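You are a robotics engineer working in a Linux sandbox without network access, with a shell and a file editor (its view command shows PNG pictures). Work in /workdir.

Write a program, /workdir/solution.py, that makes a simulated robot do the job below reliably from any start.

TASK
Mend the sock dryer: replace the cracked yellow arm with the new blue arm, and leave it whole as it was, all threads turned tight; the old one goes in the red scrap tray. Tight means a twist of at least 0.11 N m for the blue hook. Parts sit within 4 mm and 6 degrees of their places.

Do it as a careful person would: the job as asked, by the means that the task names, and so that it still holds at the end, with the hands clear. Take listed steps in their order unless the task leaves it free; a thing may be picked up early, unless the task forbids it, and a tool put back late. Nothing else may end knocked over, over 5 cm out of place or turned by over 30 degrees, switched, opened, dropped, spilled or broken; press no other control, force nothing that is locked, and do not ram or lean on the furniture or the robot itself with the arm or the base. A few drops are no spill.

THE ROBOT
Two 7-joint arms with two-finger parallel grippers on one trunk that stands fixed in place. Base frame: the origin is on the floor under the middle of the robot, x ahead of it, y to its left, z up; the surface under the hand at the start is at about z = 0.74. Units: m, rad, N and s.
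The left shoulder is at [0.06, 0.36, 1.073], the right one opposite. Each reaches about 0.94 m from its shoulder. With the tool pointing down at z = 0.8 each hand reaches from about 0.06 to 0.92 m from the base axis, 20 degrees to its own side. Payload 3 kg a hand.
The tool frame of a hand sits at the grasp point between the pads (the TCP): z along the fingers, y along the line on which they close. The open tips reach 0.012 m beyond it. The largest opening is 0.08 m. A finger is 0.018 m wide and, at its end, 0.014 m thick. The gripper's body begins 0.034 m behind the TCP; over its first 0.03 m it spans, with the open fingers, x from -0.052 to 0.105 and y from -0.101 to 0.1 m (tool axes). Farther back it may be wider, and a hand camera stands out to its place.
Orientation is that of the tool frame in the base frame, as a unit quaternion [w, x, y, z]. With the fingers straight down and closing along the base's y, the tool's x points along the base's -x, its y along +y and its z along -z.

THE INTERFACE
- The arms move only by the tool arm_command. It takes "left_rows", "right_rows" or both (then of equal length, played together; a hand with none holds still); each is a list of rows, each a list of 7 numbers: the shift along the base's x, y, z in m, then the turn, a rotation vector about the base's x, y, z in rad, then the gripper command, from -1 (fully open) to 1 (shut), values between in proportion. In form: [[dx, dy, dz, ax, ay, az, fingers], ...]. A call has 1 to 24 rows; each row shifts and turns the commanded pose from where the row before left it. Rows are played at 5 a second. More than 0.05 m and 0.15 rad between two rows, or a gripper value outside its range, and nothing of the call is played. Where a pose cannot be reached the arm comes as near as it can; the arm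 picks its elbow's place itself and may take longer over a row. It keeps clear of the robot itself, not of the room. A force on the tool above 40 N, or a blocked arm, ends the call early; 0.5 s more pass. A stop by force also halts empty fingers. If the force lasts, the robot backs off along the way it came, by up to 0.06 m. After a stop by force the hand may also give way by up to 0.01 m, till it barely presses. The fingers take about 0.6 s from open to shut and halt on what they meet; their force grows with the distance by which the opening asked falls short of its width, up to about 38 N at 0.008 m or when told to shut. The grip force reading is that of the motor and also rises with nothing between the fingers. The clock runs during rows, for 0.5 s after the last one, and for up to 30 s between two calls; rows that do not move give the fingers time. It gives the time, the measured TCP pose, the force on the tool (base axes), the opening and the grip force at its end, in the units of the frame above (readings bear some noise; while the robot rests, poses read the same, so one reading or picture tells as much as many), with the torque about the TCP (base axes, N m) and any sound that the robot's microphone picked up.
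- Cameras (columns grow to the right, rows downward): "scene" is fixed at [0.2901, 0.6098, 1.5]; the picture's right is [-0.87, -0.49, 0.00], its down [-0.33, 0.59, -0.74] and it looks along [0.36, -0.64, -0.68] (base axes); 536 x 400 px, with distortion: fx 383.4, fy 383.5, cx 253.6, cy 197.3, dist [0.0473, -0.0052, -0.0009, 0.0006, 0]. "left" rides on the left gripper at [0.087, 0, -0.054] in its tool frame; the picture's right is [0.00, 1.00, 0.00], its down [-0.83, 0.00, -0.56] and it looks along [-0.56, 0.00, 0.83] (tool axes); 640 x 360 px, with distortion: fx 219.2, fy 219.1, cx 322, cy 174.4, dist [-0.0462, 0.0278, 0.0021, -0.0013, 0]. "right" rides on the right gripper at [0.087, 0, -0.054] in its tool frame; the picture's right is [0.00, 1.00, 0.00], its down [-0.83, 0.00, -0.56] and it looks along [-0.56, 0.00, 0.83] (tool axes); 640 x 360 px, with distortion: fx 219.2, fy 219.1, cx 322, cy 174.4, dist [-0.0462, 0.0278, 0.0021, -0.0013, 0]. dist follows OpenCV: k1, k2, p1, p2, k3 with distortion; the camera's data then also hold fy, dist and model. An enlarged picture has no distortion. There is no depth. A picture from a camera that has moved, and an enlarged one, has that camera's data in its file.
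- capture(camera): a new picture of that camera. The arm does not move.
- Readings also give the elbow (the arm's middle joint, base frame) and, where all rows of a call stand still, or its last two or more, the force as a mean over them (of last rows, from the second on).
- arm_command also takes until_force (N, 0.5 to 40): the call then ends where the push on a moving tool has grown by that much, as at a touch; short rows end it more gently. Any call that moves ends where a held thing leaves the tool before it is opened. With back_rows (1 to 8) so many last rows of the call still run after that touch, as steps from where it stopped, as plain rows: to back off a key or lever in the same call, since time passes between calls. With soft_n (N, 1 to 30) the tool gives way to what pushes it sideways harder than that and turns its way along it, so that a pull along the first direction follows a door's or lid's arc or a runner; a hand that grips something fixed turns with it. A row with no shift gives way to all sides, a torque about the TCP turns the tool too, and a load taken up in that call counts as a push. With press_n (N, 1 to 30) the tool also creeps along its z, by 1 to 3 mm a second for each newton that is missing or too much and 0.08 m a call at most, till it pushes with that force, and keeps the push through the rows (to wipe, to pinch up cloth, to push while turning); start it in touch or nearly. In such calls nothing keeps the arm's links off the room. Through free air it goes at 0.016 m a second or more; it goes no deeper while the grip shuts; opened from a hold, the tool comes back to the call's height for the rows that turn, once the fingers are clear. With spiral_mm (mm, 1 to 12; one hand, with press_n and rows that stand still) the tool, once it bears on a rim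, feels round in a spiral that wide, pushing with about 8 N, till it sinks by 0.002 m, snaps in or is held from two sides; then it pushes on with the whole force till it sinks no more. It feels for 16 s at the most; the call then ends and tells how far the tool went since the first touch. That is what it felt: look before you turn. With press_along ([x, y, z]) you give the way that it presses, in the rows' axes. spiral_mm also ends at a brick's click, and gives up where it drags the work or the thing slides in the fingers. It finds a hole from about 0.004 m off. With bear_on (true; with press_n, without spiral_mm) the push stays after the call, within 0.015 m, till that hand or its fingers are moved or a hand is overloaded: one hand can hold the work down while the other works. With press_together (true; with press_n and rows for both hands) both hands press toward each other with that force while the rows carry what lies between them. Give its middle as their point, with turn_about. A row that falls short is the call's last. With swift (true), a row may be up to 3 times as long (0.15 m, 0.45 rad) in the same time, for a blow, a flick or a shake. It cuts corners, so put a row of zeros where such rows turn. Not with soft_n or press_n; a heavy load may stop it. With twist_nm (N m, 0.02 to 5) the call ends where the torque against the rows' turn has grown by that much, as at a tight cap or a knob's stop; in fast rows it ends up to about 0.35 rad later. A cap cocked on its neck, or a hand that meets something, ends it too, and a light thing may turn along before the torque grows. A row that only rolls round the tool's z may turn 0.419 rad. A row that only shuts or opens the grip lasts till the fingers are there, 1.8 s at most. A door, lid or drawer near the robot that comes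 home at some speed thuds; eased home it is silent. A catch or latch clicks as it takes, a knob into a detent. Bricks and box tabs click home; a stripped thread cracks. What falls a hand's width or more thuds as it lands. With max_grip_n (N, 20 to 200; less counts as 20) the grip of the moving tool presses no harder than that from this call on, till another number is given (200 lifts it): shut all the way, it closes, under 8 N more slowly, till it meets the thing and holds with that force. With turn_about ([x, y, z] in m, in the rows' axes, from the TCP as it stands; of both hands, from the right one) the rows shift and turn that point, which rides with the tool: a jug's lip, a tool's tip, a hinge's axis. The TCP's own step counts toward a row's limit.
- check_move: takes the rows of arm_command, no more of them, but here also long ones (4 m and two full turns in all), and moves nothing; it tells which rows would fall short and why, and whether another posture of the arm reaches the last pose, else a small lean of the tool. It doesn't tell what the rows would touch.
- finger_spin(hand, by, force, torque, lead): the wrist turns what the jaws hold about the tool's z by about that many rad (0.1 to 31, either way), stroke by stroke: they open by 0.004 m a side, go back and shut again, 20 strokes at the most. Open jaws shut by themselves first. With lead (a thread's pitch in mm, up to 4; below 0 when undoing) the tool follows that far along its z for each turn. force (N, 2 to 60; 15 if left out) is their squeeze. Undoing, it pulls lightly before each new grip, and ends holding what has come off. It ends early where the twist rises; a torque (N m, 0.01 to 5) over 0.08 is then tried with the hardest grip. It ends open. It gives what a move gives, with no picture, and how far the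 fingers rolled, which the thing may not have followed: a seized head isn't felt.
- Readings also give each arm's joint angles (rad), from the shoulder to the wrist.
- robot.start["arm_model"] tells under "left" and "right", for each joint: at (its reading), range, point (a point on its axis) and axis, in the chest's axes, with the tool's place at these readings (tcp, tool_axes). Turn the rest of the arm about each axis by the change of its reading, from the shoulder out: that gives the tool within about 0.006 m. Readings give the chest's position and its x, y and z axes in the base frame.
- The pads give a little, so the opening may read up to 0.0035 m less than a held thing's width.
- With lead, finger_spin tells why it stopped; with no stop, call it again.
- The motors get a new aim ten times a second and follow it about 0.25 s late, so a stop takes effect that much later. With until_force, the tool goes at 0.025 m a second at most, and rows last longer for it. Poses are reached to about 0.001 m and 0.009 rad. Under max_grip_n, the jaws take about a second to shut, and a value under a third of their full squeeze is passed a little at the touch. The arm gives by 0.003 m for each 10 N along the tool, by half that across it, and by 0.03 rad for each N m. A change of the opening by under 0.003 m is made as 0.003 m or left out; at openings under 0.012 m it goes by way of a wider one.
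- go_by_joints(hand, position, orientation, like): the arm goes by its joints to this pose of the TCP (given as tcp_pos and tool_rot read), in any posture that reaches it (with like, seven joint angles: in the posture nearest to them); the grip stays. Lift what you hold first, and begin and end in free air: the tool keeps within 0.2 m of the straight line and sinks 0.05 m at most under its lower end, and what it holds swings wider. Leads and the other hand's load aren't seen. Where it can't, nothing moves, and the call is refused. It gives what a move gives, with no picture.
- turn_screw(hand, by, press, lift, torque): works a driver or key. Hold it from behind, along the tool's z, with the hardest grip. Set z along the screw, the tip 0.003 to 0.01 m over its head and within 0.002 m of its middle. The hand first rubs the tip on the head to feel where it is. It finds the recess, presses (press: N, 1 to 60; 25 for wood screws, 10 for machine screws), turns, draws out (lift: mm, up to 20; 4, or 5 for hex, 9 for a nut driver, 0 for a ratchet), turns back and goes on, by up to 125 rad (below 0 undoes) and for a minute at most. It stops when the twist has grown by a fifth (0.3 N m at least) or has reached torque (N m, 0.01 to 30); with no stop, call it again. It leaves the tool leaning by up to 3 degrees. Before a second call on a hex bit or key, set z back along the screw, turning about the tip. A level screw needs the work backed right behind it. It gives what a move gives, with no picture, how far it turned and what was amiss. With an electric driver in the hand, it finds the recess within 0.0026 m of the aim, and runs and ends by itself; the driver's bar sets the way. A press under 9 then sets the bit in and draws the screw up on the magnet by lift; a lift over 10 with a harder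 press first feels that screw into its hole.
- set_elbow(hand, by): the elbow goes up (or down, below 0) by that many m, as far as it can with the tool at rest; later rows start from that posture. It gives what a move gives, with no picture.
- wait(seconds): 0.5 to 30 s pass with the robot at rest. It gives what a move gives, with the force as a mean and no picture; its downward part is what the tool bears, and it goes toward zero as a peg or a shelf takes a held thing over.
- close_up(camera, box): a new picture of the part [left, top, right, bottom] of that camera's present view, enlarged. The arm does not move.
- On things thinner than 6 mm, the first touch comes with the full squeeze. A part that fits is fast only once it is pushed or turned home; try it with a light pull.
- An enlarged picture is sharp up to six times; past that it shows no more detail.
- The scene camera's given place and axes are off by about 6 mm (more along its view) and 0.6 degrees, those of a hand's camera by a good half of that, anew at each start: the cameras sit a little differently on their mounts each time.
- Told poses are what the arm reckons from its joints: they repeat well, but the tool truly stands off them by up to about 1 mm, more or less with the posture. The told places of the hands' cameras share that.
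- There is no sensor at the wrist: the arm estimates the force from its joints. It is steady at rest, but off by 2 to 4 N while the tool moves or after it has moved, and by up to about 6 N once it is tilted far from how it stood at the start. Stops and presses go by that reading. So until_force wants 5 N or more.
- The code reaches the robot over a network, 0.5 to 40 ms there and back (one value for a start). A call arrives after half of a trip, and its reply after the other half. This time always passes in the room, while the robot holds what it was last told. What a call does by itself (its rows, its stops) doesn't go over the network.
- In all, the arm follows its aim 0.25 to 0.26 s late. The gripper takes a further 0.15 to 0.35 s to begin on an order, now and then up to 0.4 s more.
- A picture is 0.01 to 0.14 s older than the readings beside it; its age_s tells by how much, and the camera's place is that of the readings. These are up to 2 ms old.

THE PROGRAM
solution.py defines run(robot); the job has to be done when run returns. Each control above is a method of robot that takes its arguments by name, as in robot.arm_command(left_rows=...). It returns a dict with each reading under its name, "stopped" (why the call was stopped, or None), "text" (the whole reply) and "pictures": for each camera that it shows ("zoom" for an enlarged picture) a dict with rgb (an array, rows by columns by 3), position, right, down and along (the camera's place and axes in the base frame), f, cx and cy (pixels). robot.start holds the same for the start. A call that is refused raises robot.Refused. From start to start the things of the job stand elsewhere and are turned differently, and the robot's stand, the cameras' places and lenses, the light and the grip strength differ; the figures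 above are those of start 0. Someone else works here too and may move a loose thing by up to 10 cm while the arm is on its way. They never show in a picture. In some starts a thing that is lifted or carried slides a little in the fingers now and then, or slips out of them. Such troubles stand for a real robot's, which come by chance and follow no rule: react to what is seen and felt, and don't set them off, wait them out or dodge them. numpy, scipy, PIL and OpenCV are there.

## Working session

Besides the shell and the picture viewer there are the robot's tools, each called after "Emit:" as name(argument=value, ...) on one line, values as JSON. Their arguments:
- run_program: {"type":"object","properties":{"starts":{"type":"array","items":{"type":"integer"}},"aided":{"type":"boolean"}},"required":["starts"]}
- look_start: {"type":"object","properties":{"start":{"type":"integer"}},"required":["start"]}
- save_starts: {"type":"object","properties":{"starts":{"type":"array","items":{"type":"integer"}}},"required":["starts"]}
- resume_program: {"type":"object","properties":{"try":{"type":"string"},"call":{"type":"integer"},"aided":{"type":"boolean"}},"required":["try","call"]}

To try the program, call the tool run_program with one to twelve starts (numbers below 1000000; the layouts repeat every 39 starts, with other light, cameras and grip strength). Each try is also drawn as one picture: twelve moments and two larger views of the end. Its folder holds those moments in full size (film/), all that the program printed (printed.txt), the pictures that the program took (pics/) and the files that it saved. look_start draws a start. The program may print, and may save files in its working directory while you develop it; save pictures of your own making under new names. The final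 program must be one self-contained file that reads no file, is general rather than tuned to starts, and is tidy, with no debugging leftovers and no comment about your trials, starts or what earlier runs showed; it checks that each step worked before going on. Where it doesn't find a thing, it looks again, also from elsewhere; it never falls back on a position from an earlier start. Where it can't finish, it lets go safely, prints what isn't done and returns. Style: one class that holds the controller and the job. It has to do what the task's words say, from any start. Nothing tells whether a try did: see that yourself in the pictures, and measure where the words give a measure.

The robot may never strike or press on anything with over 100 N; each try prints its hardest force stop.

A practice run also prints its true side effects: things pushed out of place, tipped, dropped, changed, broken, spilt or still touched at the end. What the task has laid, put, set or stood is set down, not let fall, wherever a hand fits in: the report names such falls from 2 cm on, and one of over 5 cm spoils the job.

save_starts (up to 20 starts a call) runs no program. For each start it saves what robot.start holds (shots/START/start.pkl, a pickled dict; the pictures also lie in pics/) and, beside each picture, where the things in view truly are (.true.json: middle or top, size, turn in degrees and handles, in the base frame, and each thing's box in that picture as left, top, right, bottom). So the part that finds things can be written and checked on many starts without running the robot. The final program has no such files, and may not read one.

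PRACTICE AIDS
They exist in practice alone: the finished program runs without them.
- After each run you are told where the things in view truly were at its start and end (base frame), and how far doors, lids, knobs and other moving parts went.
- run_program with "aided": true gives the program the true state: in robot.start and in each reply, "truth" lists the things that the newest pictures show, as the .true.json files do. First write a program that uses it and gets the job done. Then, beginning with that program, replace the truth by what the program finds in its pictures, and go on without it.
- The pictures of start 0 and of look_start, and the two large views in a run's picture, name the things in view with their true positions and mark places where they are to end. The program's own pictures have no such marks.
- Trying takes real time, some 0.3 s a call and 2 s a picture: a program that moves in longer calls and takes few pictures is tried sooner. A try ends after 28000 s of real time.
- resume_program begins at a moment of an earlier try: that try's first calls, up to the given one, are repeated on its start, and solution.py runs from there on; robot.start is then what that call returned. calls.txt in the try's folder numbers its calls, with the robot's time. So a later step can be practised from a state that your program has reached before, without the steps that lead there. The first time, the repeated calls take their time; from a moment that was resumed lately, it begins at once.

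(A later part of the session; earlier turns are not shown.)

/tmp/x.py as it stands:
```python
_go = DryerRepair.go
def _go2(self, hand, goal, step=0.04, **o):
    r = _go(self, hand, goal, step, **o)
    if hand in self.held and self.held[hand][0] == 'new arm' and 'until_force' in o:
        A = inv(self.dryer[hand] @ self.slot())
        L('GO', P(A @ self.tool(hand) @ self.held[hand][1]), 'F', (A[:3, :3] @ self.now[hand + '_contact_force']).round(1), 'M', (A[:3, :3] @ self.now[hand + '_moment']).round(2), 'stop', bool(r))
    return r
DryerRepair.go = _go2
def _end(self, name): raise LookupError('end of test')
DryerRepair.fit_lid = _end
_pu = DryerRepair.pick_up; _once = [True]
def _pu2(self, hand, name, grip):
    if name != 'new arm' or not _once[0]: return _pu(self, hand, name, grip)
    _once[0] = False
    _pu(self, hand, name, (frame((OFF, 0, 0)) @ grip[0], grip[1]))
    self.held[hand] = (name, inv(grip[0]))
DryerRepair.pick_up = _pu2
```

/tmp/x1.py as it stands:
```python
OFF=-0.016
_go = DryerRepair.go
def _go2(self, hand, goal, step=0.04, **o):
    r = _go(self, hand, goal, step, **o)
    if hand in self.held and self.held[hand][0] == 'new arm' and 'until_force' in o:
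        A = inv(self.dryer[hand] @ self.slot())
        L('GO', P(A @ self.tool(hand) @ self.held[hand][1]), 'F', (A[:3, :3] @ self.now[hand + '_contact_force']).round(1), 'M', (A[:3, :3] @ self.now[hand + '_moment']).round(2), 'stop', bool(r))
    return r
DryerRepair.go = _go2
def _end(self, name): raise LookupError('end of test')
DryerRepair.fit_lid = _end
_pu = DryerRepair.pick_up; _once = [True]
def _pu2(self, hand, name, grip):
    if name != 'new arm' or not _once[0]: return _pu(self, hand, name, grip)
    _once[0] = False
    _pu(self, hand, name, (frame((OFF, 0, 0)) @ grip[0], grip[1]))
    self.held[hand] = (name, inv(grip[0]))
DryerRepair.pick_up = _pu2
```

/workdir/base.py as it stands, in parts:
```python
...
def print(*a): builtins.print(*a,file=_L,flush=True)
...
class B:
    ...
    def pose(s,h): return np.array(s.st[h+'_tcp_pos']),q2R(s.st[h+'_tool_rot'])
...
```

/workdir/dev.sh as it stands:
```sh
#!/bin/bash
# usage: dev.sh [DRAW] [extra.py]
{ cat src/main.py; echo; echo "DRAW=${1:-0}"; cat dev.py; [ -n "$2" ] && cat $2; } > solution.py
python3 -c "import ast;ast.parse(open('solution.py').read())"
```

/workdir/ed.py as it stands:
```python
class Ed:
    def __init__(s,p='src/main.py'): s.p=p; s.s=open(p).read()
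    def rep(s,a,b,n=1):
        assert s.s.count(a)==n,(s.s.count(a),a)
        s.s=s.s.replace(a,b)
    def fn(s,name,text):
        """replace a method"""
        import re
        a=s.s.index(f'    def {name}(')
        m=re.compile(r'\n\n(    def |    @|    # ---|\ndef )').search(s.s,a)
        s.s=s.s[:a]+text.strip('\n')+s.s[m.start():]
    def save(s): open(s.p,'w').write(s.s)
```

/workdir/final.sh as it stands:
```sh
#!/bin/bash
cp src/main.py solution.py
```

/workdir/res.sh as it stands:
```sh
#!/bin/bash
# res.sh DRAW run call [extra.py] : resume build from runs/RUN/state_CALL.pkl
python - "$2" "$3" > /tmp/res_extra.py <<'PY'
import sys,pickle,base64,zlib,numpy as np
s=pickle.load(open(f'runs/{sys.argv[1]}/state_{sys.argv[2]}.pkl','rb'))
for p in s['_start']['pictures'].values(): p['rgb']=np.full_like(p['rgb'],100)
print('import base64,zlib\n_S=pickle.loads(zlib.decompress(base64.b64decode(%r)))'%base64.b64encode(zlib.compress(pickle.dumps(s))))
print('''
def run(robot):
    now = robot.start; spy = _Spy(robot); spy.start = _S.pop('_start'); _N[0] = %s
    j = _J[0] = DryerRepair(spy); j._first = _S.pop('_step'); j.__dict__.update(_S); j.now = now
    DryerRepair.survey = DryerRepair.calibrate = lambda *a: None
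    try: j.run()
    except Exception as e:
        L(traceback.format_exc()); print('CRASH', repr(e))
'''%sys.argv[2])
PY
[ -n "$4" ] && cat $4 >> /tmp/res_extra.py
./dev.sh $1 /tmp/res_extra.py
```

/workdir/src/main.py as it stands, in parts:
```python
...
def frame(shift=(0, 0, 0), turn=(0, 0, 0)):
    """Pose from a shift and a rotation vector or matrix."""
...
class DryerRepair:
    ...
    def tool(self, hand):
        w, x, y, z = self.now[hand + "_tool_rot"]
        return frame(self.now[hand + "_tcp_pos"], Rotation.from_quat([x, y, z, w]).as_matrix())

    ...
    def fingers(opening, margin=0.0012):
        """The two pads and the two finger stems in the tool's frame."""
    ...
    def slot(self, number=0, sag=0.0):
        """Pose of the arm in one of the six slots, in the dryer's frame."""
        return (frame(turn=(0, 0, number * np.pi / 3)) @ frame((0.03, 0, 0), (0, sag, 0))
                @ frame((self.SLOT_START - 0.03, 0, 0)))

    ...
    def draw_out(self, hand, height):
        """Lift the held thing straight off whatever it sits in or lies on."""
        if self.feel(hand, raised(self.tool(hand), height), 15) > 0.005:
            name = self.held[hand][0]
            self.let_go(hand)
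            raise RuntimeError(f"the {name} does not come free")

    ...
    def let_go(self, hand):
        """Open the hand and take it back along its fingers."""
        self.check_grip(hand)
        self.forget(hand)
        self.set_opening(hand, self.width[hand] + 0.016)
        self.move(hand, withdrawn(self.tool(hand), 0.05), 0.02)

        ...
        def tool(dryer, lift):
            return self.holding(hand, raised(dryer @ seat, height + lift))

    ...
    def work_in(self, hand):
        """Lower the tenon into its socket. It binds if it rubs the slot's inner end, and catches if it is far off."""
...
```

```bash
cd /workdir && ./final.sh; d=$(ls -d runs/* | tail -1); echo $d; grep "GO\|TRUTH blue arm\|!" $d/log.txt | cut -c1-170 | tail -24
```

```text
runs/094_start191
 347.6 #220      GO [-14.2 -0.5 7.4 | -0.2 -0.0 -0.1] F [ 0.7  0.6 -0.6] M [0.27 0.07 0.06] stop True
 349.8 #222      GO [-14.2 -0.5 7.6 | -0.3 -0.0 0.0] F [1.7 4.5 0.4] M [0.18 0.03 0.03] stop True
 351.9 #224      GO [-13.9 -0.5 7.8 | -0.3 0.5 -0.2] F [-1.6  1.8 -0. ] M [0.19 0.07 0.08] stop True
 354.1 #226      GO [-13.9 -0.5 8.0 | -0.3 0.5 -0.2] F [-2.5  2.  -0.6] M [ 0.02  0.08 -0.04] stop True
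 356.2 #228      GO [-13.7 -0.4 8.1 | -0.4 0.9 -0.2] F [-0.4  0.8 -0.9] M [0.02 0.04 0.02] stop True
 358.4 #230      GO [-13.7 -0.0 6.4 | -0.3 0.8 -0.3] F [-2.8  0.3 -0. ] M [0.19 0.12 0.21] stop True
 360.8 #232      GO [-13.6 0.3 6.6 | -0.3 1.1 -0.3] F [-2.6  1.4  0.9] M [0.32 0.05 0.25] stop True
 363.0 #234      GO [-13.6 -0.1 6.8 | -0.2 1.1 -0.3] F [-1.3 -0.7  0.4] M [0.13 0.11 0.13] stop True
 365.3 #236      GO [-13.5 0.5 6.6 | -0.0 1.1 -0.4] F [-4.1 -3.7  0.2] M [0.16 0.09 0.19] stop True
 368.6 #237      GO [-11.4 -0.1 51.0 | -0.2 1.1 -0.2] F [ 0.3  0.1 -1.1] M [0.09 0.03 0.02] stop False
 368.6 #237    ! work_in RuntimeError('the new arm did not go into its seat')
 368.6 #237  ! fit_arm RuntimeError('the new arm did not go into its seat')
 371.7 #240           TRUTH blue arm [0.684, 0.106, 0.85] 150.0 1
 372.5 #242           TRUTH blue arm [0.683, 0.105, 0.843] 150.0 1
 379.1 #248      GO [2.9 -0.2 30.1 | -0.4 -0.1 -0.4] F [-0.3  2.   1.3] M [-0.04 -0.01  0.05] stop False
 379.1 #249         TRUTH blue arm [0.684, 0.106, 0.818] 150.0 1
 389.0 #251      GO [-14.3 -0.6 30.6 | -0.3 -0.1 -0.4] F [0.3 1.7 0.2] M [ 0.21 -0.05  0.1 ] stop True
 392.7 #253      GO [-14.2 -0.3 7.8 | -0.3 -0.1 -0.4] F [-0.6  1.5  2.8] M [ 0.14 -0.06  0.05] stop True
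 394.8 #255      GO [-13.9 -0.2 7.8 | -0.3 -0.1 -0.4] F [-0.3  3.7  4.1] M [ 0.18 -0.01 -0.02] stop True
 397.0 #257      GO [-13.9 -0.3 7.2 | -0.3 -0.2 -0.3] F [-1.8  2.   0.5] M [0.17 0.08 0.03] stop True
 399.2 #259      GO [-13.8 -0.2 8.0 | -0.4 0.0 -0.3] F [-3.1  2.1  1.7] M [ 0.22 -0.13  0.07] stop True
 401.9 #261      GO [-13.8 -0.2 -1.6 | -0.4 0.1 -0.4] F [-6.9  2.5  5.3] M [ 0.17 -0.02  0.05] stop False
 402.6 #262      GO [-13.8 -0.2 -1.8 | -0.4 0.1 -0.4] F [-5.3  5.5  8.5] M [ 0.15 -0.03  0.04] stop False
 415.0 #268       TRUTH blue arm [0.698, 0.097, 0.785] 150.0 1
```

```bash
cd /workdir && python - <<'E'
from ed import Ed
e=Ed()
e.rep('''                gap += 0.0003
        self.draw_out(hand, start[2, 3] + 0.02 - self.tool(hand)[2, 3])
        raise RuntimeError("the new arm did not go into its seat")
''','''                gap += 0.0003
        if height > 0.01:    # else the socket holds the arm, which is looked at and, if need be, gripped anew
            self.draw_out(hand, start[2, 3] + 0.02 - self.tool(hand)[2, 3])
            raise RuntimeError("the new arm did not go into its seat")
''')
e.save()
E
{ echo "OFF=-0.018"; cat /tmp/x.py; } > /tmp/x1.py; ./res.sh 0 092_start191 187 /tmp/x1.py
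```

```text
(no output)
```

Emit:
resume_program(try="092_start191", call=187, aided=true)

```text
start 191: the program ran to its end; ended at 411 s after 76 calls; force stops 0; side effects: none; picture: runs/095_start191/film.png
truly, at the start (base frame, m): blue arm middle [0.78, -0.045, 0.785], turned -90.0 degrees; blue arm middle [0.862, 0.003, 0.785], turned -30.0 degrees; blue arm middle [0.862, 0.097, 0.785], turned 30.0 degrees; blue arm middle [0.78, 0.144, 0.785], turned 90.0 degrees; blue arm middle [0.773, -0.28, 0.797], turned 0.0 degrees; blue arm middle [0.698, 0.003, 0.785], turned -150.0 degrees; hub lid middle [0.78, 0.05, 0.83], turned -90.0 degrees; blue hook middle [0.78, 0.05, 0.882], turned -90.0 degrees; cracked yellow arm middle [0.698, 0.097, 0.785], turned 150.0 degrees; scrap tray top [0.78, 0.39, 0.744], turned -90.0 degrees; red scrap tray middle [0.78, 0.39, 0.755], turned -90.0 degrees
truly, at the end (base frame, m): blue arm middle [0.78, -0.045, 0.784], turned -90.0 degrees; blue arm middle [0.862, 0.003, 0.784], turned -30.0 degrees; blue arm middle [0.862, 0.097, 0.784], turned 30.0 degrees; blue arm middle [0.78, 0.144, 0.784], turned 90.0 degrees; blue arm middle [0.698, 0.097, 0.785], turned 150.0 degrees; blue arm middle [0.698, 0.003, 0.784], turned -150.0 degrees; hub lid middle [0.597, -0.105, 0.749], turned -89.0 degrees; blue hook middle [0.61, 0.241, 0.783], turned -60.0 degrees; cracked yellow arm middle [0.775, 0.362, 0.749], turned 178.0 degrees; scrap tray top [0.78, 0.389, 0.744], turned -90.0 degrees
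Giving up: end of test. Not done: put the lid back, screw the hook tight.
```

```bash
cd /workdir && ./final.sh; d=$(ls -d runs/* | tail -1); echo $d; grep "GO\|TRUTH blue arm\|!\|let_go\|is_fitted\|glance" $d/log.txt | cut -c1-170 | tail -34
```

```text
runs/095_start191
 297.1 #190       TRUTH blue arm [0.78, -0.045, 0.784] -90.0 1
 297.1 #190       TRUTH blue arm [0.862, 0.003, 0.784] -30.0 1
 297.1 #190       TRUTH blue arm [0.862, 0.097, 0.784] 30.0 1
 297.1 #190       TRUTH blue arm [0.78, 0.144, 0.784] 90.0 1
 297.1 #190       TRUTH blue arm [0.773, -0.28, 0.797] 0.0 0
 297.1 #190       TRUTH blue arm [0.698, 0.003, 0.784] -150.0 1
 297.1 #190    < glance() = ([690.5 -280.9 831.7 | -0.1 -0.0 -0.0], 0.8667) 
 297.1 #190  < is_fitted() = False 
 315.3 #200      GO [-91.2 336.5 57.4 | -150.3 -0.0 -0.1] F [0.7 0.  0.4] M [ 0.23  0.14 -0.03] stop False
 324.3 #204           TRUTH blue arm [0.682, 0.107, 0.849] 150.0 0
 325.1 #206           TRUTH blue arm [0.682, 0.106, 0.843] 150.0 1
 328.9 #208      GO [2.6 -0.4 30.1 | 0.0 0.2 -0.2] F [-0.5 -1.2  2. ] M [ 0.35 -0.15  0.15] stop False
 328.9 #209         TRUTH blue arm [0.682, 0.107, 0.817] 150.0 1
 339.4 #211      GO [-16.4 -0.5 30.1 | 0.0 0.2 -0.2] F [1.8 0.7 2.2] M [0.21 0.23 0.12] stop True
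 343.1 #213      GO [-16.2 -0.3 7.6 | -0.2 0.2 0.0] F [-2.1  0.3  1.9] M [ 0.17 -0.23  0.05] stop True
 345.7 #215      GO [-15.9 -0.3 -1.7 | 0.0 0.3 -0.0] F [-1.6  4.4  1.1] M [ 0.08 -0.14  0.  ] stop False
 346.5 #216      GO [-15.9 -0.2 -2.1 | -0.1 0.3 -0.1] F [0.1 7.1 4.1] M [ 0.06 -0.12 -0.03] stop False
 349.9 #218    < let_go(right) = None tcp [734.3 76.5 862.3 | -30.0 -0.9 0.1] F[-0.3, -0.1, -0.2] M[-0.06, 0.04, -0.02] op 0.026
 358.9 #222       TRUTH blue arm [0.698, 0.097, 0.785] 150.0 1
 358.9 #222    < glance() = ([779.8 49.5 818.5 | 149.8 0.3 -0.2], 0.8596) 
 358.9 #222  < is_fitted() = False 
 376.5 #236      GO [-11.0 -0.4 42.5 | -0.3 0.3 -0.1] F [ 0.4  0.5 -2. ] M [-0.08 -0.04  0.08] stop False
 379.6 #239           TRUTH blue arm [0.685, 0.104, 0.849] 150.0 1
 380.4 #241           TRUTH blue arm [0.687, 0.102, 0.844] 150.0 1
 387.7 #248      GO [2.6 -0.4 29.6 | 0.1 -0.1 0.1] F [-0.5  0.6 -0.9] M [-0.25 -0.14 -0.04] stop False
 387.7 #249         TRUTH blue arm [0.687, 0.103, 0.816] 150.0 0
 395.5 #251      GO [-8.2 -1.0 29.9 | 0.1 0.1 0.1] F [ 1.   0.5 -1.7] M [-0.05 -0.14 -0.07] stop True
 399.6 #253      GO [-8.3 -0.7 -1.3 | 0.1 0.1 0.1] F [0.6 0.6 2. ] M [-0.27  0.13  0.07] stop False
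 400.3 #254      GO [-8.2 -0.8 -1.3 | 0.1 0.2 0.1] F [2.4 0.7 4.5] M [-0.29  0.18  0.05] stop False
 403.6 #256    < let_go(left) = None tcp [710.6 90.2 858.4 | -29.9 0.7 -0.2] F[-0.4, 0.6, -1.1] M[-0.06, -0.02, -0.03] op 0.026
 406.1 #259    < glance() = ([767.3 56.4 819.2 | 149.8 0.2 -0.1], 0.9322) 
 406.1 #260  < is_fitted() = True 
 407.6 #262    < glance() = ([596.8 -106.7 739.5 | 149.7 -0.2 -0.1], 1.0000) 
 407.6 #262  < is_fitted() = False 
```

```bash
cd /workdir && python - <<'E'
from ed import Ed
e=Ed()
e.rep('''        """Let the new arm into its slot."""''','''        """Let the new arm into its slot, which fixes its place along the bar however it sat in the fingers."""''')
e.rep('''        self.work_in(hand)
        self.let_go(hand)
''','''        self.work_in(hand)
        self.let_go(hand)
        along = (inv(self.dryer[hand] @ self.slot()) @ self.pose[name])[0, 3]
        self.pose[name] = self.pose[name] @ frame((-along, 0, 0))
''')
e.save()
E
{ echo "OFF=-0.016"; cat /tmp/x.py; } > /tmp/x1.py; ./res.sh 0 092_start191 187 /tmp/x1.py
```

```text
(no output)
```

Emit:
resume_program(try="092_start191", call=187, aided=true)

```text
start 191: the program ran to its end; ended at 365 s after 43 calls; force stops 0; side effects: none; picture: runs/096_start191/film.png
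truly, at the start (base frame, m): blue arm middle [0.78, -0.045, 0.785], turned -90.0 degrees; blue arm middle [0.862, 0.003, 0.785], turned -30.0 degrees; blue arm middle [0.862, 0.097, 0.785], turned 30.0 degrees; blue arm middle [0.78, 0.144, 0.785], turned 90.0 degrees; blue arm middle [0.773, -0.28, 0.797], turned 0.0 degrees; blue arm middle [0.698, 0.003, 0.785], turned -150.0 degrees; hub lid middle [0.78, 0.05, 0.83], turned -90.0 degrees; blue hook middle [0.78, 0.05, 0.882], turned -90.0 degrees; cracked yellow arm middle [0.698, 0.097, 0.785], turned 150.0 degrees; scrap tray top [0.78, 0.39, 0.744], turned -90.0 degrees; red scrap tray middle [0.78, 0.39, 0.755], turned -90.0 degrees
truly, at the end (base frame, m): blue arm middle [0.78, -0.045, 0.784], turned -90.0 degrees; blue arm middle [0.862, 0.003, 0.784], turned -30.0 degrees; blue arm middle [0.862, 0.097, 0.784], turned 30.0 degrees; blue arm middle [0.78, 0.144, 0.784], turned 90.0 degrees; blue arm middle [0.698, 0.097, 0.785], turned 150.0 degrees; blue arm middle [0.698, 0.003, 0.784], turned -150.0 degrees; hub lid middle [0.597, -0.105, 0.749], turned -89.0 degrees; blue hook middle [0.61, 0.241, 0.783], turned -60.0 degrees; cracked yellow arm middle [0.775, 0.362, 0.749], turned 178.0 degrees; scrap tray top [0.78, 0.389, 0.744], turned -90.0 degrees
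Giving up: end of test. Not done: put the lid back, screw the hook tight.
```

```bash
cd /workdir && ./final.sh; d=$(ls -d runs/* | tail -1); echo $d; grep "GO\|!\|let_go\|is_fitted\|glance" $d/log.txt | cut -c1-170 | tail -24
```

```text
runs/096_start191
 297.2 #190    < glance() = ([689.3 -280.8 831.7 | -0.1 0.0 -0.0], 0.8167) 
 297.2 #190  < is_fitted() = False 
 317.5 #203      GO [-92.7 335.3 56.5 | -150.3 -0.1 0.2] F [-0.2 -0.5 -0.3] M [ 0.21 -0.02 -0.05] stop False
 331.7 #212      GO [2.5 0.1 28.8 | 0.1 0.0 -0.2] F [-0.6 -0.3  1.8] M [ 0.22 -0.1   0.03] stop False
 341.5 #215      GO [-15.0 -0.5 29.2 | 0.1 0.1 -0.2] F [ 2.5 -0.1  0.2] M [0.28 0.27 0.01] stop True
 344.6 #217      GO [-14.8 -0.5 14.2 | -0.0 0.1 -0.2] F [ 1.   2.4 -0.7] M [-0.03  0.12  0.01] stop True
 347.7 #219      GO [-14.5 -0.7 -1.6 | 0.1 0.3 -0.1] F [0.9 4.2 2.5] M [ 0.22  0.24 -0.15] stop False
 348.4 #220      GO [-14.5 -0.5 -2.1 | 0.1 0.3 -0.1] F [1.7 6.5 4.4] M [ 0.2   0.25 -0.19] stop False
 351.9 #222    < let_go(right) = None tcp [732.9 78.1 862.4 | -30.0 -0.9 0.2] F[-0.2, -0.5, 0.4] M[-0.21, 0.11, -0.04] op 0.026
 360.7 #226    < glance() = ([765.8 57.2 818.5 | 149.8 0.4 -0.2], 0.9643) 
 360.7 #227  < is_fitted() = True 
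 362.2 #229    < glance() = ([596.8 -106.9 739.5 | 149.7 -0.2 -0.1], 1.0000) 
 362.2 #229  < is_fitted() = False 
```

```bash
cd /workdir; python - <<'E'
import cv2,numpy as np,glob
fs=sorted(glob.glob('runs/090_start196/pics/*.png'))[20:]
print(len(fs))
ims=[]
for f in fs[:64]:
    im=cv2.resize(cv2.imread(f),(240,135),interpolation=cv2.INTER_AREA); cv2.putText(im,f.split('/')[-1][:-4],(2,14),0,.5,(255,255,255),1); ims.append(im)
ims+= [ims[0]*0]*(-len(ims)%8)
cv2.imwrite('m.png',np.vstack([np.hstack(ims[i:i+8]) for i in range(0,len(ims),8)]))
E
```

```text
57
```

View /workdir/m.png

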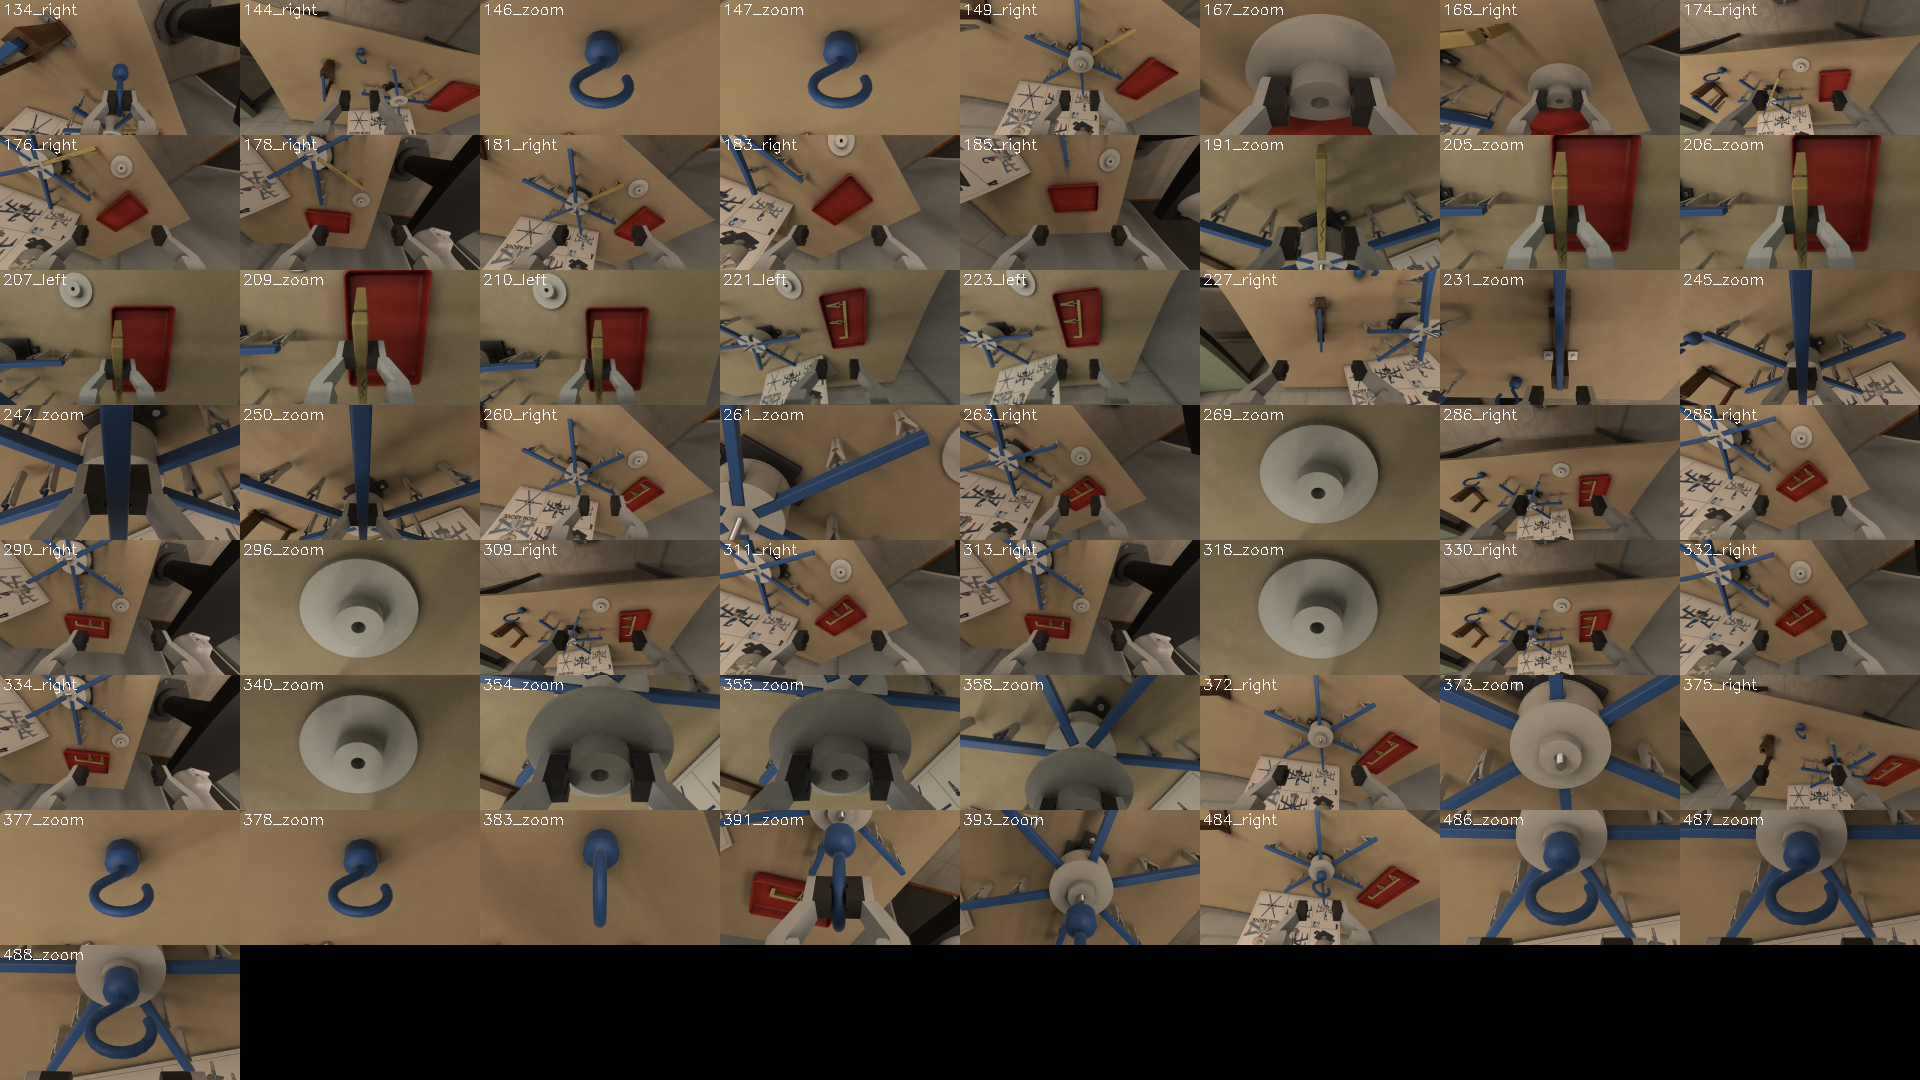

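```bash
cd /workdir && for s in 196 197; do awk '$1>205 && $1<320 {printf "%s:%.1f:%s ", $1,$2-t,substr($4,1,3)} {t=$2}' runs/090_start$s/calls.txt; echo; echo; done;  awk '$1>120 && $1<175 {printf "%s:%.1f:%s ", $1,$2-t,substr($4,1,3)} {t=$2}' runs/090_start197/calls.txt
```

```text
206:1.3:arm 207:3.4:arm 208:5.5:arm 209:2.6:arm 210:0.9:arm 211:0.0:clo 212:0.8:arm 213:0.0:clo 214:0.7:arm 215:3.0:arm 216:0.0:clo 217:2.1:arm 218:0.9:arm 219:3.1:arm 220:0.8:arm 221:1.5:arm 222:1.5:arm 223:1.6:arm 224:2.7:arm 225:0.0:cap 226:0.2:clo 227:1.9:arm 228:0.0:cap 229:3.0:go_ 230:1.3:arm 231:2.4:go_ 232:2.0:arm 233:0.0:clo 234:0.9:arm 235:0.7:arm 236:0.7:arm 237:0.8:arm 238:0.7:arm 239:0.7:arm 240:2.5:arm 241:1.4:arm 242:1.5:arm 243:1.8:arm 244:1.3:arm 245:1.8:arm 246:2.2:go_ 247:1.8:arm 248:2.6:go_ 249:0.0:cap 250:2.3:arm 251:0.1:cap 252:2.3:arm 253:0.0:cap 254:8.4:go_ 255:1.5:arm 256:2.3:go_ 257:1.9:arm 258:0.0:clo 259:0.8:arm 260:0.7:arm 261:2.6:arm 262:1.5:arm 263:1.5:arm 264:1.7:arm 265:1.6:arm 266:1.8:arm 267:2.3:go_ 268:1.1:arm 269:2.7:go_ 270:0.1:cap 271:2.3:arm 272:0.0:cap 273:2.4:arm 274:0.0:cap 275:8.2:go_ 276:1.7:arm 277:2.4:go_ 278:2.0:arm 279:0.0:clo 280:0.7:arm 281:2.6:arm 282:1.5:arm 283:1.3:arm 284:1.8:arm 285:1.3:arm 286:1.9:arm 287:2.3:go_ 288:1.1:arm 289:3.4:go_ 290:0.0:cap 291:3.1:arm 292:0.0:cap 293:2.5:arm 294:0.0:cap 295:8.0:go_ 296:1.7:arm 297:2.3:go_ 298:1.9:arm 299:0.1:clo 300:0.7:arm 301:0.8:arm 302:0.7:arm 303:0.7:arm 304:0.8:arm 305:0.7:arm 306:2.5:arm 307:1.5:arm 308:1.5:arm 309:1.8:arm 310:5.3:arm 311:1.2:arm 312:0.7:arm 313:0.0:clo 314:0.1:clo 315:0.7:arm 316:0.0:clo 317:0.8:arm 318:0.7:arm 319:0.7:arm 

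206:1.7:arm 207:1.5:arm 208:3.4:arm 209:5.3:arm 210:2.3:arm 211:0.9:arm 212:0.0:clo 213:0.8:arm 214:0.0:clo 215:0.7:arm 216:2.9:arm 217:0.1:clo 218:2.6:arm 219:0.9:arm 220:3.0:arm 221:0.9:arm 222:1.5:arm 223:0.7:arm 224:1.5:arm 225:1.5:arm 226:1.5:arm 227:2.5:arm 228:0.1:cap 229:0.2:clo 230:1.9:arm 231:0.0:cap 232:1.9:arm 233:1.5:arm 234:1.7:arm 235:0.0:clo 236:0.7:arm 237:0.7:arm 238:2.5:arm 239:1.5:arm 240:1.7:arm 241:1.5:arm 242:1.6:arm 243:1.7:arm 244:1.5:arm 245:0.0:cap 246:1.4:arm 247:2.7:arm 248:1.7:arm 249:0.0:clo 250:0.8:arm 251:0.7:arm 252:0.7:arm 253:0.7:arm 254:0.7:arm 255:2.5:arm 256:1.5:arm 257:1.5:arm 258:1.8:arm 259:5.3:arm 260:1.3:arm 261:0.7:arm 262:0.0:clo 263:0.7:arm 264:0.1:clo 265:0.9:arm 266:0.7:arm 267:0.7:arm 268:0.7:arm 269:0.7:arm 270:0.7:arm 271:3.5:arm 272:0.7:arm 273:1.9:arm 274:1.5:arm 275:0.9:arm 276:3.3:arm 277:0.1:cap 278:0.0:clo 279:2.0:go_ 280:0.0:cap 281:2.1:arm 282:0.0:clo 283:0.1:clo 284:1.5:arm 285:2.9:go_ 286:1.6:arm 287:0.0:clo 288:0.8:arm 289:0.7:arm 290:2.5:arm 291:1.5:arm 292:1.5:arm 293:3.4:arm 294:5.1:arm 295:0.7:arm 296:0.0:clo 297:0.7:arm 298:0.0:clo 299:0.8:arm 300:0.7:arm 301:0.7:arm 302:0.7:arm 303:0.7:arm 304:0.7:arm 305:2.3:arm 306:1.1:arm 307:1.5:arm 308:3.9:arm 309:0.9:arm 310:0.9:arm 311:1.9:arm 312:2.5:arm 313:0.7:arm 314:1.7:arm 315:1.5:arm 316:5.9:arm 317:2.4:arm 318:2.5:arm 319:0.7:arm 

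121:1.5:arm 122:1.5:arm 123:2.5:arm 124:0.0:cap 125:2.1:arm 126:0.0:clo 127:0.1:clo 128:2.1:go_ 129:0.0:cap 130:1.9:arm 131:2.1:arm 132:0.9:arm 133:0.8:arm 134:0.7:arm 135:0.7:arm 136:2.6:arm 137:1.5:arm 138:1.5:arm 139:3.3:arm 140:4.6:arm 141:1.5:arm 142:0.0:clo 143:0.0:cap 144:2.2:arm 145:1.7:arm 146:3.1:arm 147:0.9:arm 148:1.5:arm 149:1.5:arm 150:1.7:arm 151:1.5:arm 152:0.0:cap 153:1.8:arm 154:0.0:cap 155:2.6:go_ 156:0.0:cap 157:2.3:arm 158:0.1:cap 159:4.2:go_ 160:1.1:arm 161:3.0:go_ 162:1.7:arm 163:0.0:clo 164:1.0:arm 165:0.7:arm 166:0.7:arm 167:0.7:arm 168:0.7:arm 169:2.5:arm 170:1.5:arm 171:1.5:arm 172:3.3:arm 173:5.2:arm 174:0.7:arm 
```

```bash
cd /workdir && cat > solution.py <<'E'
def run(robot):
    r=robot.start
    for h in ('left','right'):
        if r[h+'_tcp_pos'][2]<.9:
            print(h,r[h+'_tcp_pos'],r[h+'_opening'],r[h+'_gripper_force'],r[h+'_contact_force'],r.get('stopped'))
            c=robot.close_up(camera=h,box=[200,200,440,335])
            print([x for x in c['truth'] if 'lid' in str(x)])
            r2=robot.wait(seconds=1); print(r2[h+'_opening'],r2[h+'_gripper_force'])
E
```

```text
(no output)
```

Emit:
resume_program(try="090_start196", call=243, aided=true)

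```text
start 196: the program ran to its end; ended at 378 s after 2 calls; force stops 0; side effects: dryer lid is still touched; picture: runs/097_start196/film.png
truly, at the start (base frame, m): blue arm middle [0.68, -0.145, 0.785], turned -90.0 degrees; blue arm middle [0.762, -0.097, 0.785], turned -30.0 degrees; blue arm middle [0.762, -0.003, 0.785], turned 30.0 degrees; blue arm middle [0.68, 0.044, 0.785], turned 90.0 degrees; blue arm middle [0.673, -0.38, 0.797], turned 0.0 degrees; blue arm middle [0.598, -0.097, 0.785], turned -150.0 degrees; hub lid middle [0.68, -0.05, 0.83], turned -90.0 degrees; blue hook middle [0.68, -0.05, 0.882], turned -90.0 degrees; cracked yellow arm middle [0.598, -0.003, 0.785], turned 150.0 degrees; scrap tray top [0.68, 0.29, 0.744], turned -90.0 degrees; red scrap tray middle [0.68, 0.29, 0.755], turned -90.0 degrees
truly, at the end (base frame, m): blue arm middle [0.68, -0.145, 0.784], turned -90.0 degrees; blue arm middle [0.762, -0.097, 0.784], turned -30.0 degrees; blue arm middle [0.762, -0.003, 0.784], turned 30.0 degrees; blue arm middle [0.68, 0.044, 0.784], turned 90.0 degrees; blue arm middle [0.598, -0.003, 0.785], turned 150.0 degrees; blue arm middle [0.598, -0.097, 0.784], turned -150.0 degrees; hub lid middle [0.526, 0.129, 0.764], turned -129.0 degrees; blue hook middle [0.514, -0.261, 0.783], turned -120.0 degrees; cracked yellow arm middle [0.674, 0.262, 0.749], turned 177.0 degrees; scrap tray top [0.68, 0.29, 0.744], turned -90.0 degrees; red scrap tray middle [0.68, 0.29, 0.755], turned -90.0 degrees
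left [0.5257, 0.1285, 0.7746] 0.0303 28.1 [1.1, 0.1, -2.1] None
[{'name': 'hub lid', 'centre': [0.526, 0.129, 0.764], 'size': [0.08, 0.076, 0.018], 'yaw': -129.0, 'tilt': 0, 'foot_top_z': [0.755, 0.773]}]
0.0303 28.3
```

Emit:
resume_program(try="090_start197", call=240, aided=true)

```text
start 197: the program ran to its end; ended at 370 s after 2 calls; force stops 0; side effects: none; picture: runs/098_start197/film.png
truly, at the start (base frame, m): blue arm middle [0.73, -0.195, 0.785], turned -90.0 degrees; blue arm middle [0.812, -0.147, 0.785], turned -30.0 degrees; blue arm middle [0.812, -0.053, 0.785], turned 30.0 degrees; blue arm middle [0.73, -0.005, 0.785], turned 90.0 degrees; blue arm middle [0.723, -0.43, 0.797], turned 0.0 degrees; blue arm middle [0.648, -0.147, 0.785], turned -150.0 degrees; hub lid middle [0.73, -0.1, 0.83], turned -90.0 degrees; blue hook middle [0.73, -0.1, 0.882], turned -90.0 degrees; cracked yellow arm middle [0.648, -0.053, 0.785], turned 150.0 degrees; scrap tray top [0.73, 0.24, 0.744], turned -90.0 degrees
truly, at the end (base frame, m): blue arm middle [0.73, -0.194, 0.784], turned -90.0 degrees; blue arm middle [0.812, -0.147, 0.784], turned -30.0 degrees; blue arm middle [0.812, -0.053, 0.784], turned 30.0 degrees; blue arm middle [0.73, -0.006, 0.784], turned 90.0 degrees; blue arm middle [0.648, -0.052, 0.785], turned 150.0 degrees; blue arm middle [0.648, -0.147, 0.784], turned -150.0 degrees; hub lid middle [0.523, 0.027, 0.749], turned -86.0 degrees; blue hook middle [0.578, -0.32, 0.783], turned -120.0 degrees; cracked yellow arm middle [0.725, 0.207, 0.749], turned 177.0 degrees; scrap tray top [0.73, 0.24, 0.744], turned -90.0 degrees; red scrap tray middle [0.73, 0.24, 0.755], turned -90.0 degrees
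right [0.5786, 0.0735, 0.759] 0.0 30.0 [0.4, -1.4, 1.6] None
[{'name': 'hub lid', 'centre': [0.523, 0.027, 0.749], 'size': [0.08, 0.076, 0.018], 'yaw': -86.0, 'tilt': 0, 'foot_top_z': [0.74, 0.758]}]
0.0 30.9
```

```bash
cd /workdir && ./final.sh
```

```text
(no output)
```

```bash
cd /workdir && cat > solution.py <<'E'
def run(robot):
    r=robot.start; print(r['left_tcp_pos'],r['left_opening'],r['left_contact_force'])
    for k in range(16):
        r=robot.arm_command(left_rows=[[0,0,-.0005,0,0,0,1-.054/.04]]); print(r['left_tcp_pos'][2],r['left_contact_force'][2])
        if r['left_contact_force'][2]>8: break
E
```

```text
(no output)
```

Emit:
resume_program(try="090_start196", call=240, aided=true)

```text
start 196: the program ran to its end; ended at 382 s after 13 calls; force stops 0; side effects: dryer lid is still touched; picture: runs/099_start196/film.png
truly, at the start (base frame, m): blue arm middle [0.68, -0.145, 0.785], turned -90.0 degrees; blue arm middle [0.762, -0.097, 0.785], turned -30.0 degrees; blue arm middle [0.762, -0.003, 0.785], turned 30.0 degrees; blue arm middle [0.68, 0.044, 0.785], turned 90.0 degrees; blue arm middle [0.673, -0.38, 0.797], turned 0.0 degrees; blue arm middle [0.598, -0.097, 0.785], turned -150.0 degrees; hub lid middle [0.68, -0.05, 0.83], turned -90.0 degrees; blue hook middle [0.68, -0.05, 0.882], turned -90.0 degrees; cracked yellow arm middle [0.598, -0.003, 0.785], turned 150.0 degrees; scrap tray top [0.68, 0.29, 0.744], turned -90.0 degrees; red scrap tray middle [0.68, 0.29, 0.755], turned -90.0 degrees
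truly, at the end (base frame, m): blue arm middle [0.68, -0.145, 0.784], turned -90.0 degrees; blue arm middle [0.762, -0.097, 0.784], turned -30.0 degrees; blue arm middle [0.762, -0.003, 0.784], turned 30.0 degrees; blue arm middle [0.68, 0.044, 0.784], turned 90.0 degrees; blue arm middle [0.598, -0.003, 0.785], turned 150.0 degrees; blue arm middle [0.598, -0.097, 0.784], turned -150.0 degrees; hub lid middle [0.526, 0.128, 0.749], turned -129.0 degrees; blue hook middle [0.514, -0.261, 0.783], turned -120.0 degrees; cracked yellow arm middle [0.674, 0.262, 0.749], turned 177.0 degrees; scrap tray top [0.68, 0.29, 0.744], turned -90.0 degrees; red scrap tray middle [0.68, 0.29, 0.755], turned -90.0 degrees
[0.525, 0.1288, 0.7594] 0.0534 [0.5, -0.7, 1.2]
0.7596 1.1
0.7584 0.9
0.7586 0.8
0.7576 1.0
0.7577 1.0
0.7572 2.2
0.7571 3.2
0.7571 3.5
0.7571 6.0
0.7571 5.7
0.757 7.9
0.757 7.8
0.757 9.8
```

```bash
cd /workdir && ./final.sh
```

```text
(no output)
```

```bash
cd /workdir && ./final.sh; cp src/main.py src/main_100.py; diff src/main_090.py solution.py; awk 'length>120' solution.py | wc -l; python -c "import ast;ast.parse(open('solution.py').read())"
```

```text
1482c1482
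<                 self.go(hand, frame(-(out + 0.008) * outward) @ self.tool(hand), 0.0005, until_force=5)
---
>                 self.go(hand, frame(-(out + 0.022) * outward) @ self.tool(hand), 0.0005, until_force=5)
1505,1506c1505,1507
<         self.draw_out(hand, start[2, 3] + 0.02 - self.tool(hand)[2, 3])
<         raise RuntimeError("the new arm did not go into its seat")
---
>         if height > 0.01:    # else the socket holds the arm, which is looked at and, if need be, gripped anew
>             self.draw_out(hand, start[2, 3] + 0.02 - self.tool(hand)[2, 3])
>             raise RuntimeError("the new arm did not go into its seat")
1859c1860
<         """Let the new arm into its slot."""
---
>         """Let the new arm into its slot, which fixes its place along the bar however it sat in the fingers."""
1863a1865,1866
>         along = (inv(self.dryer[hand] @ self.slot()) @ self.pose[name])[0, 3]
>         self.pose[name] = self.pose[name] @ frame((-along, 0, 0))
0
```

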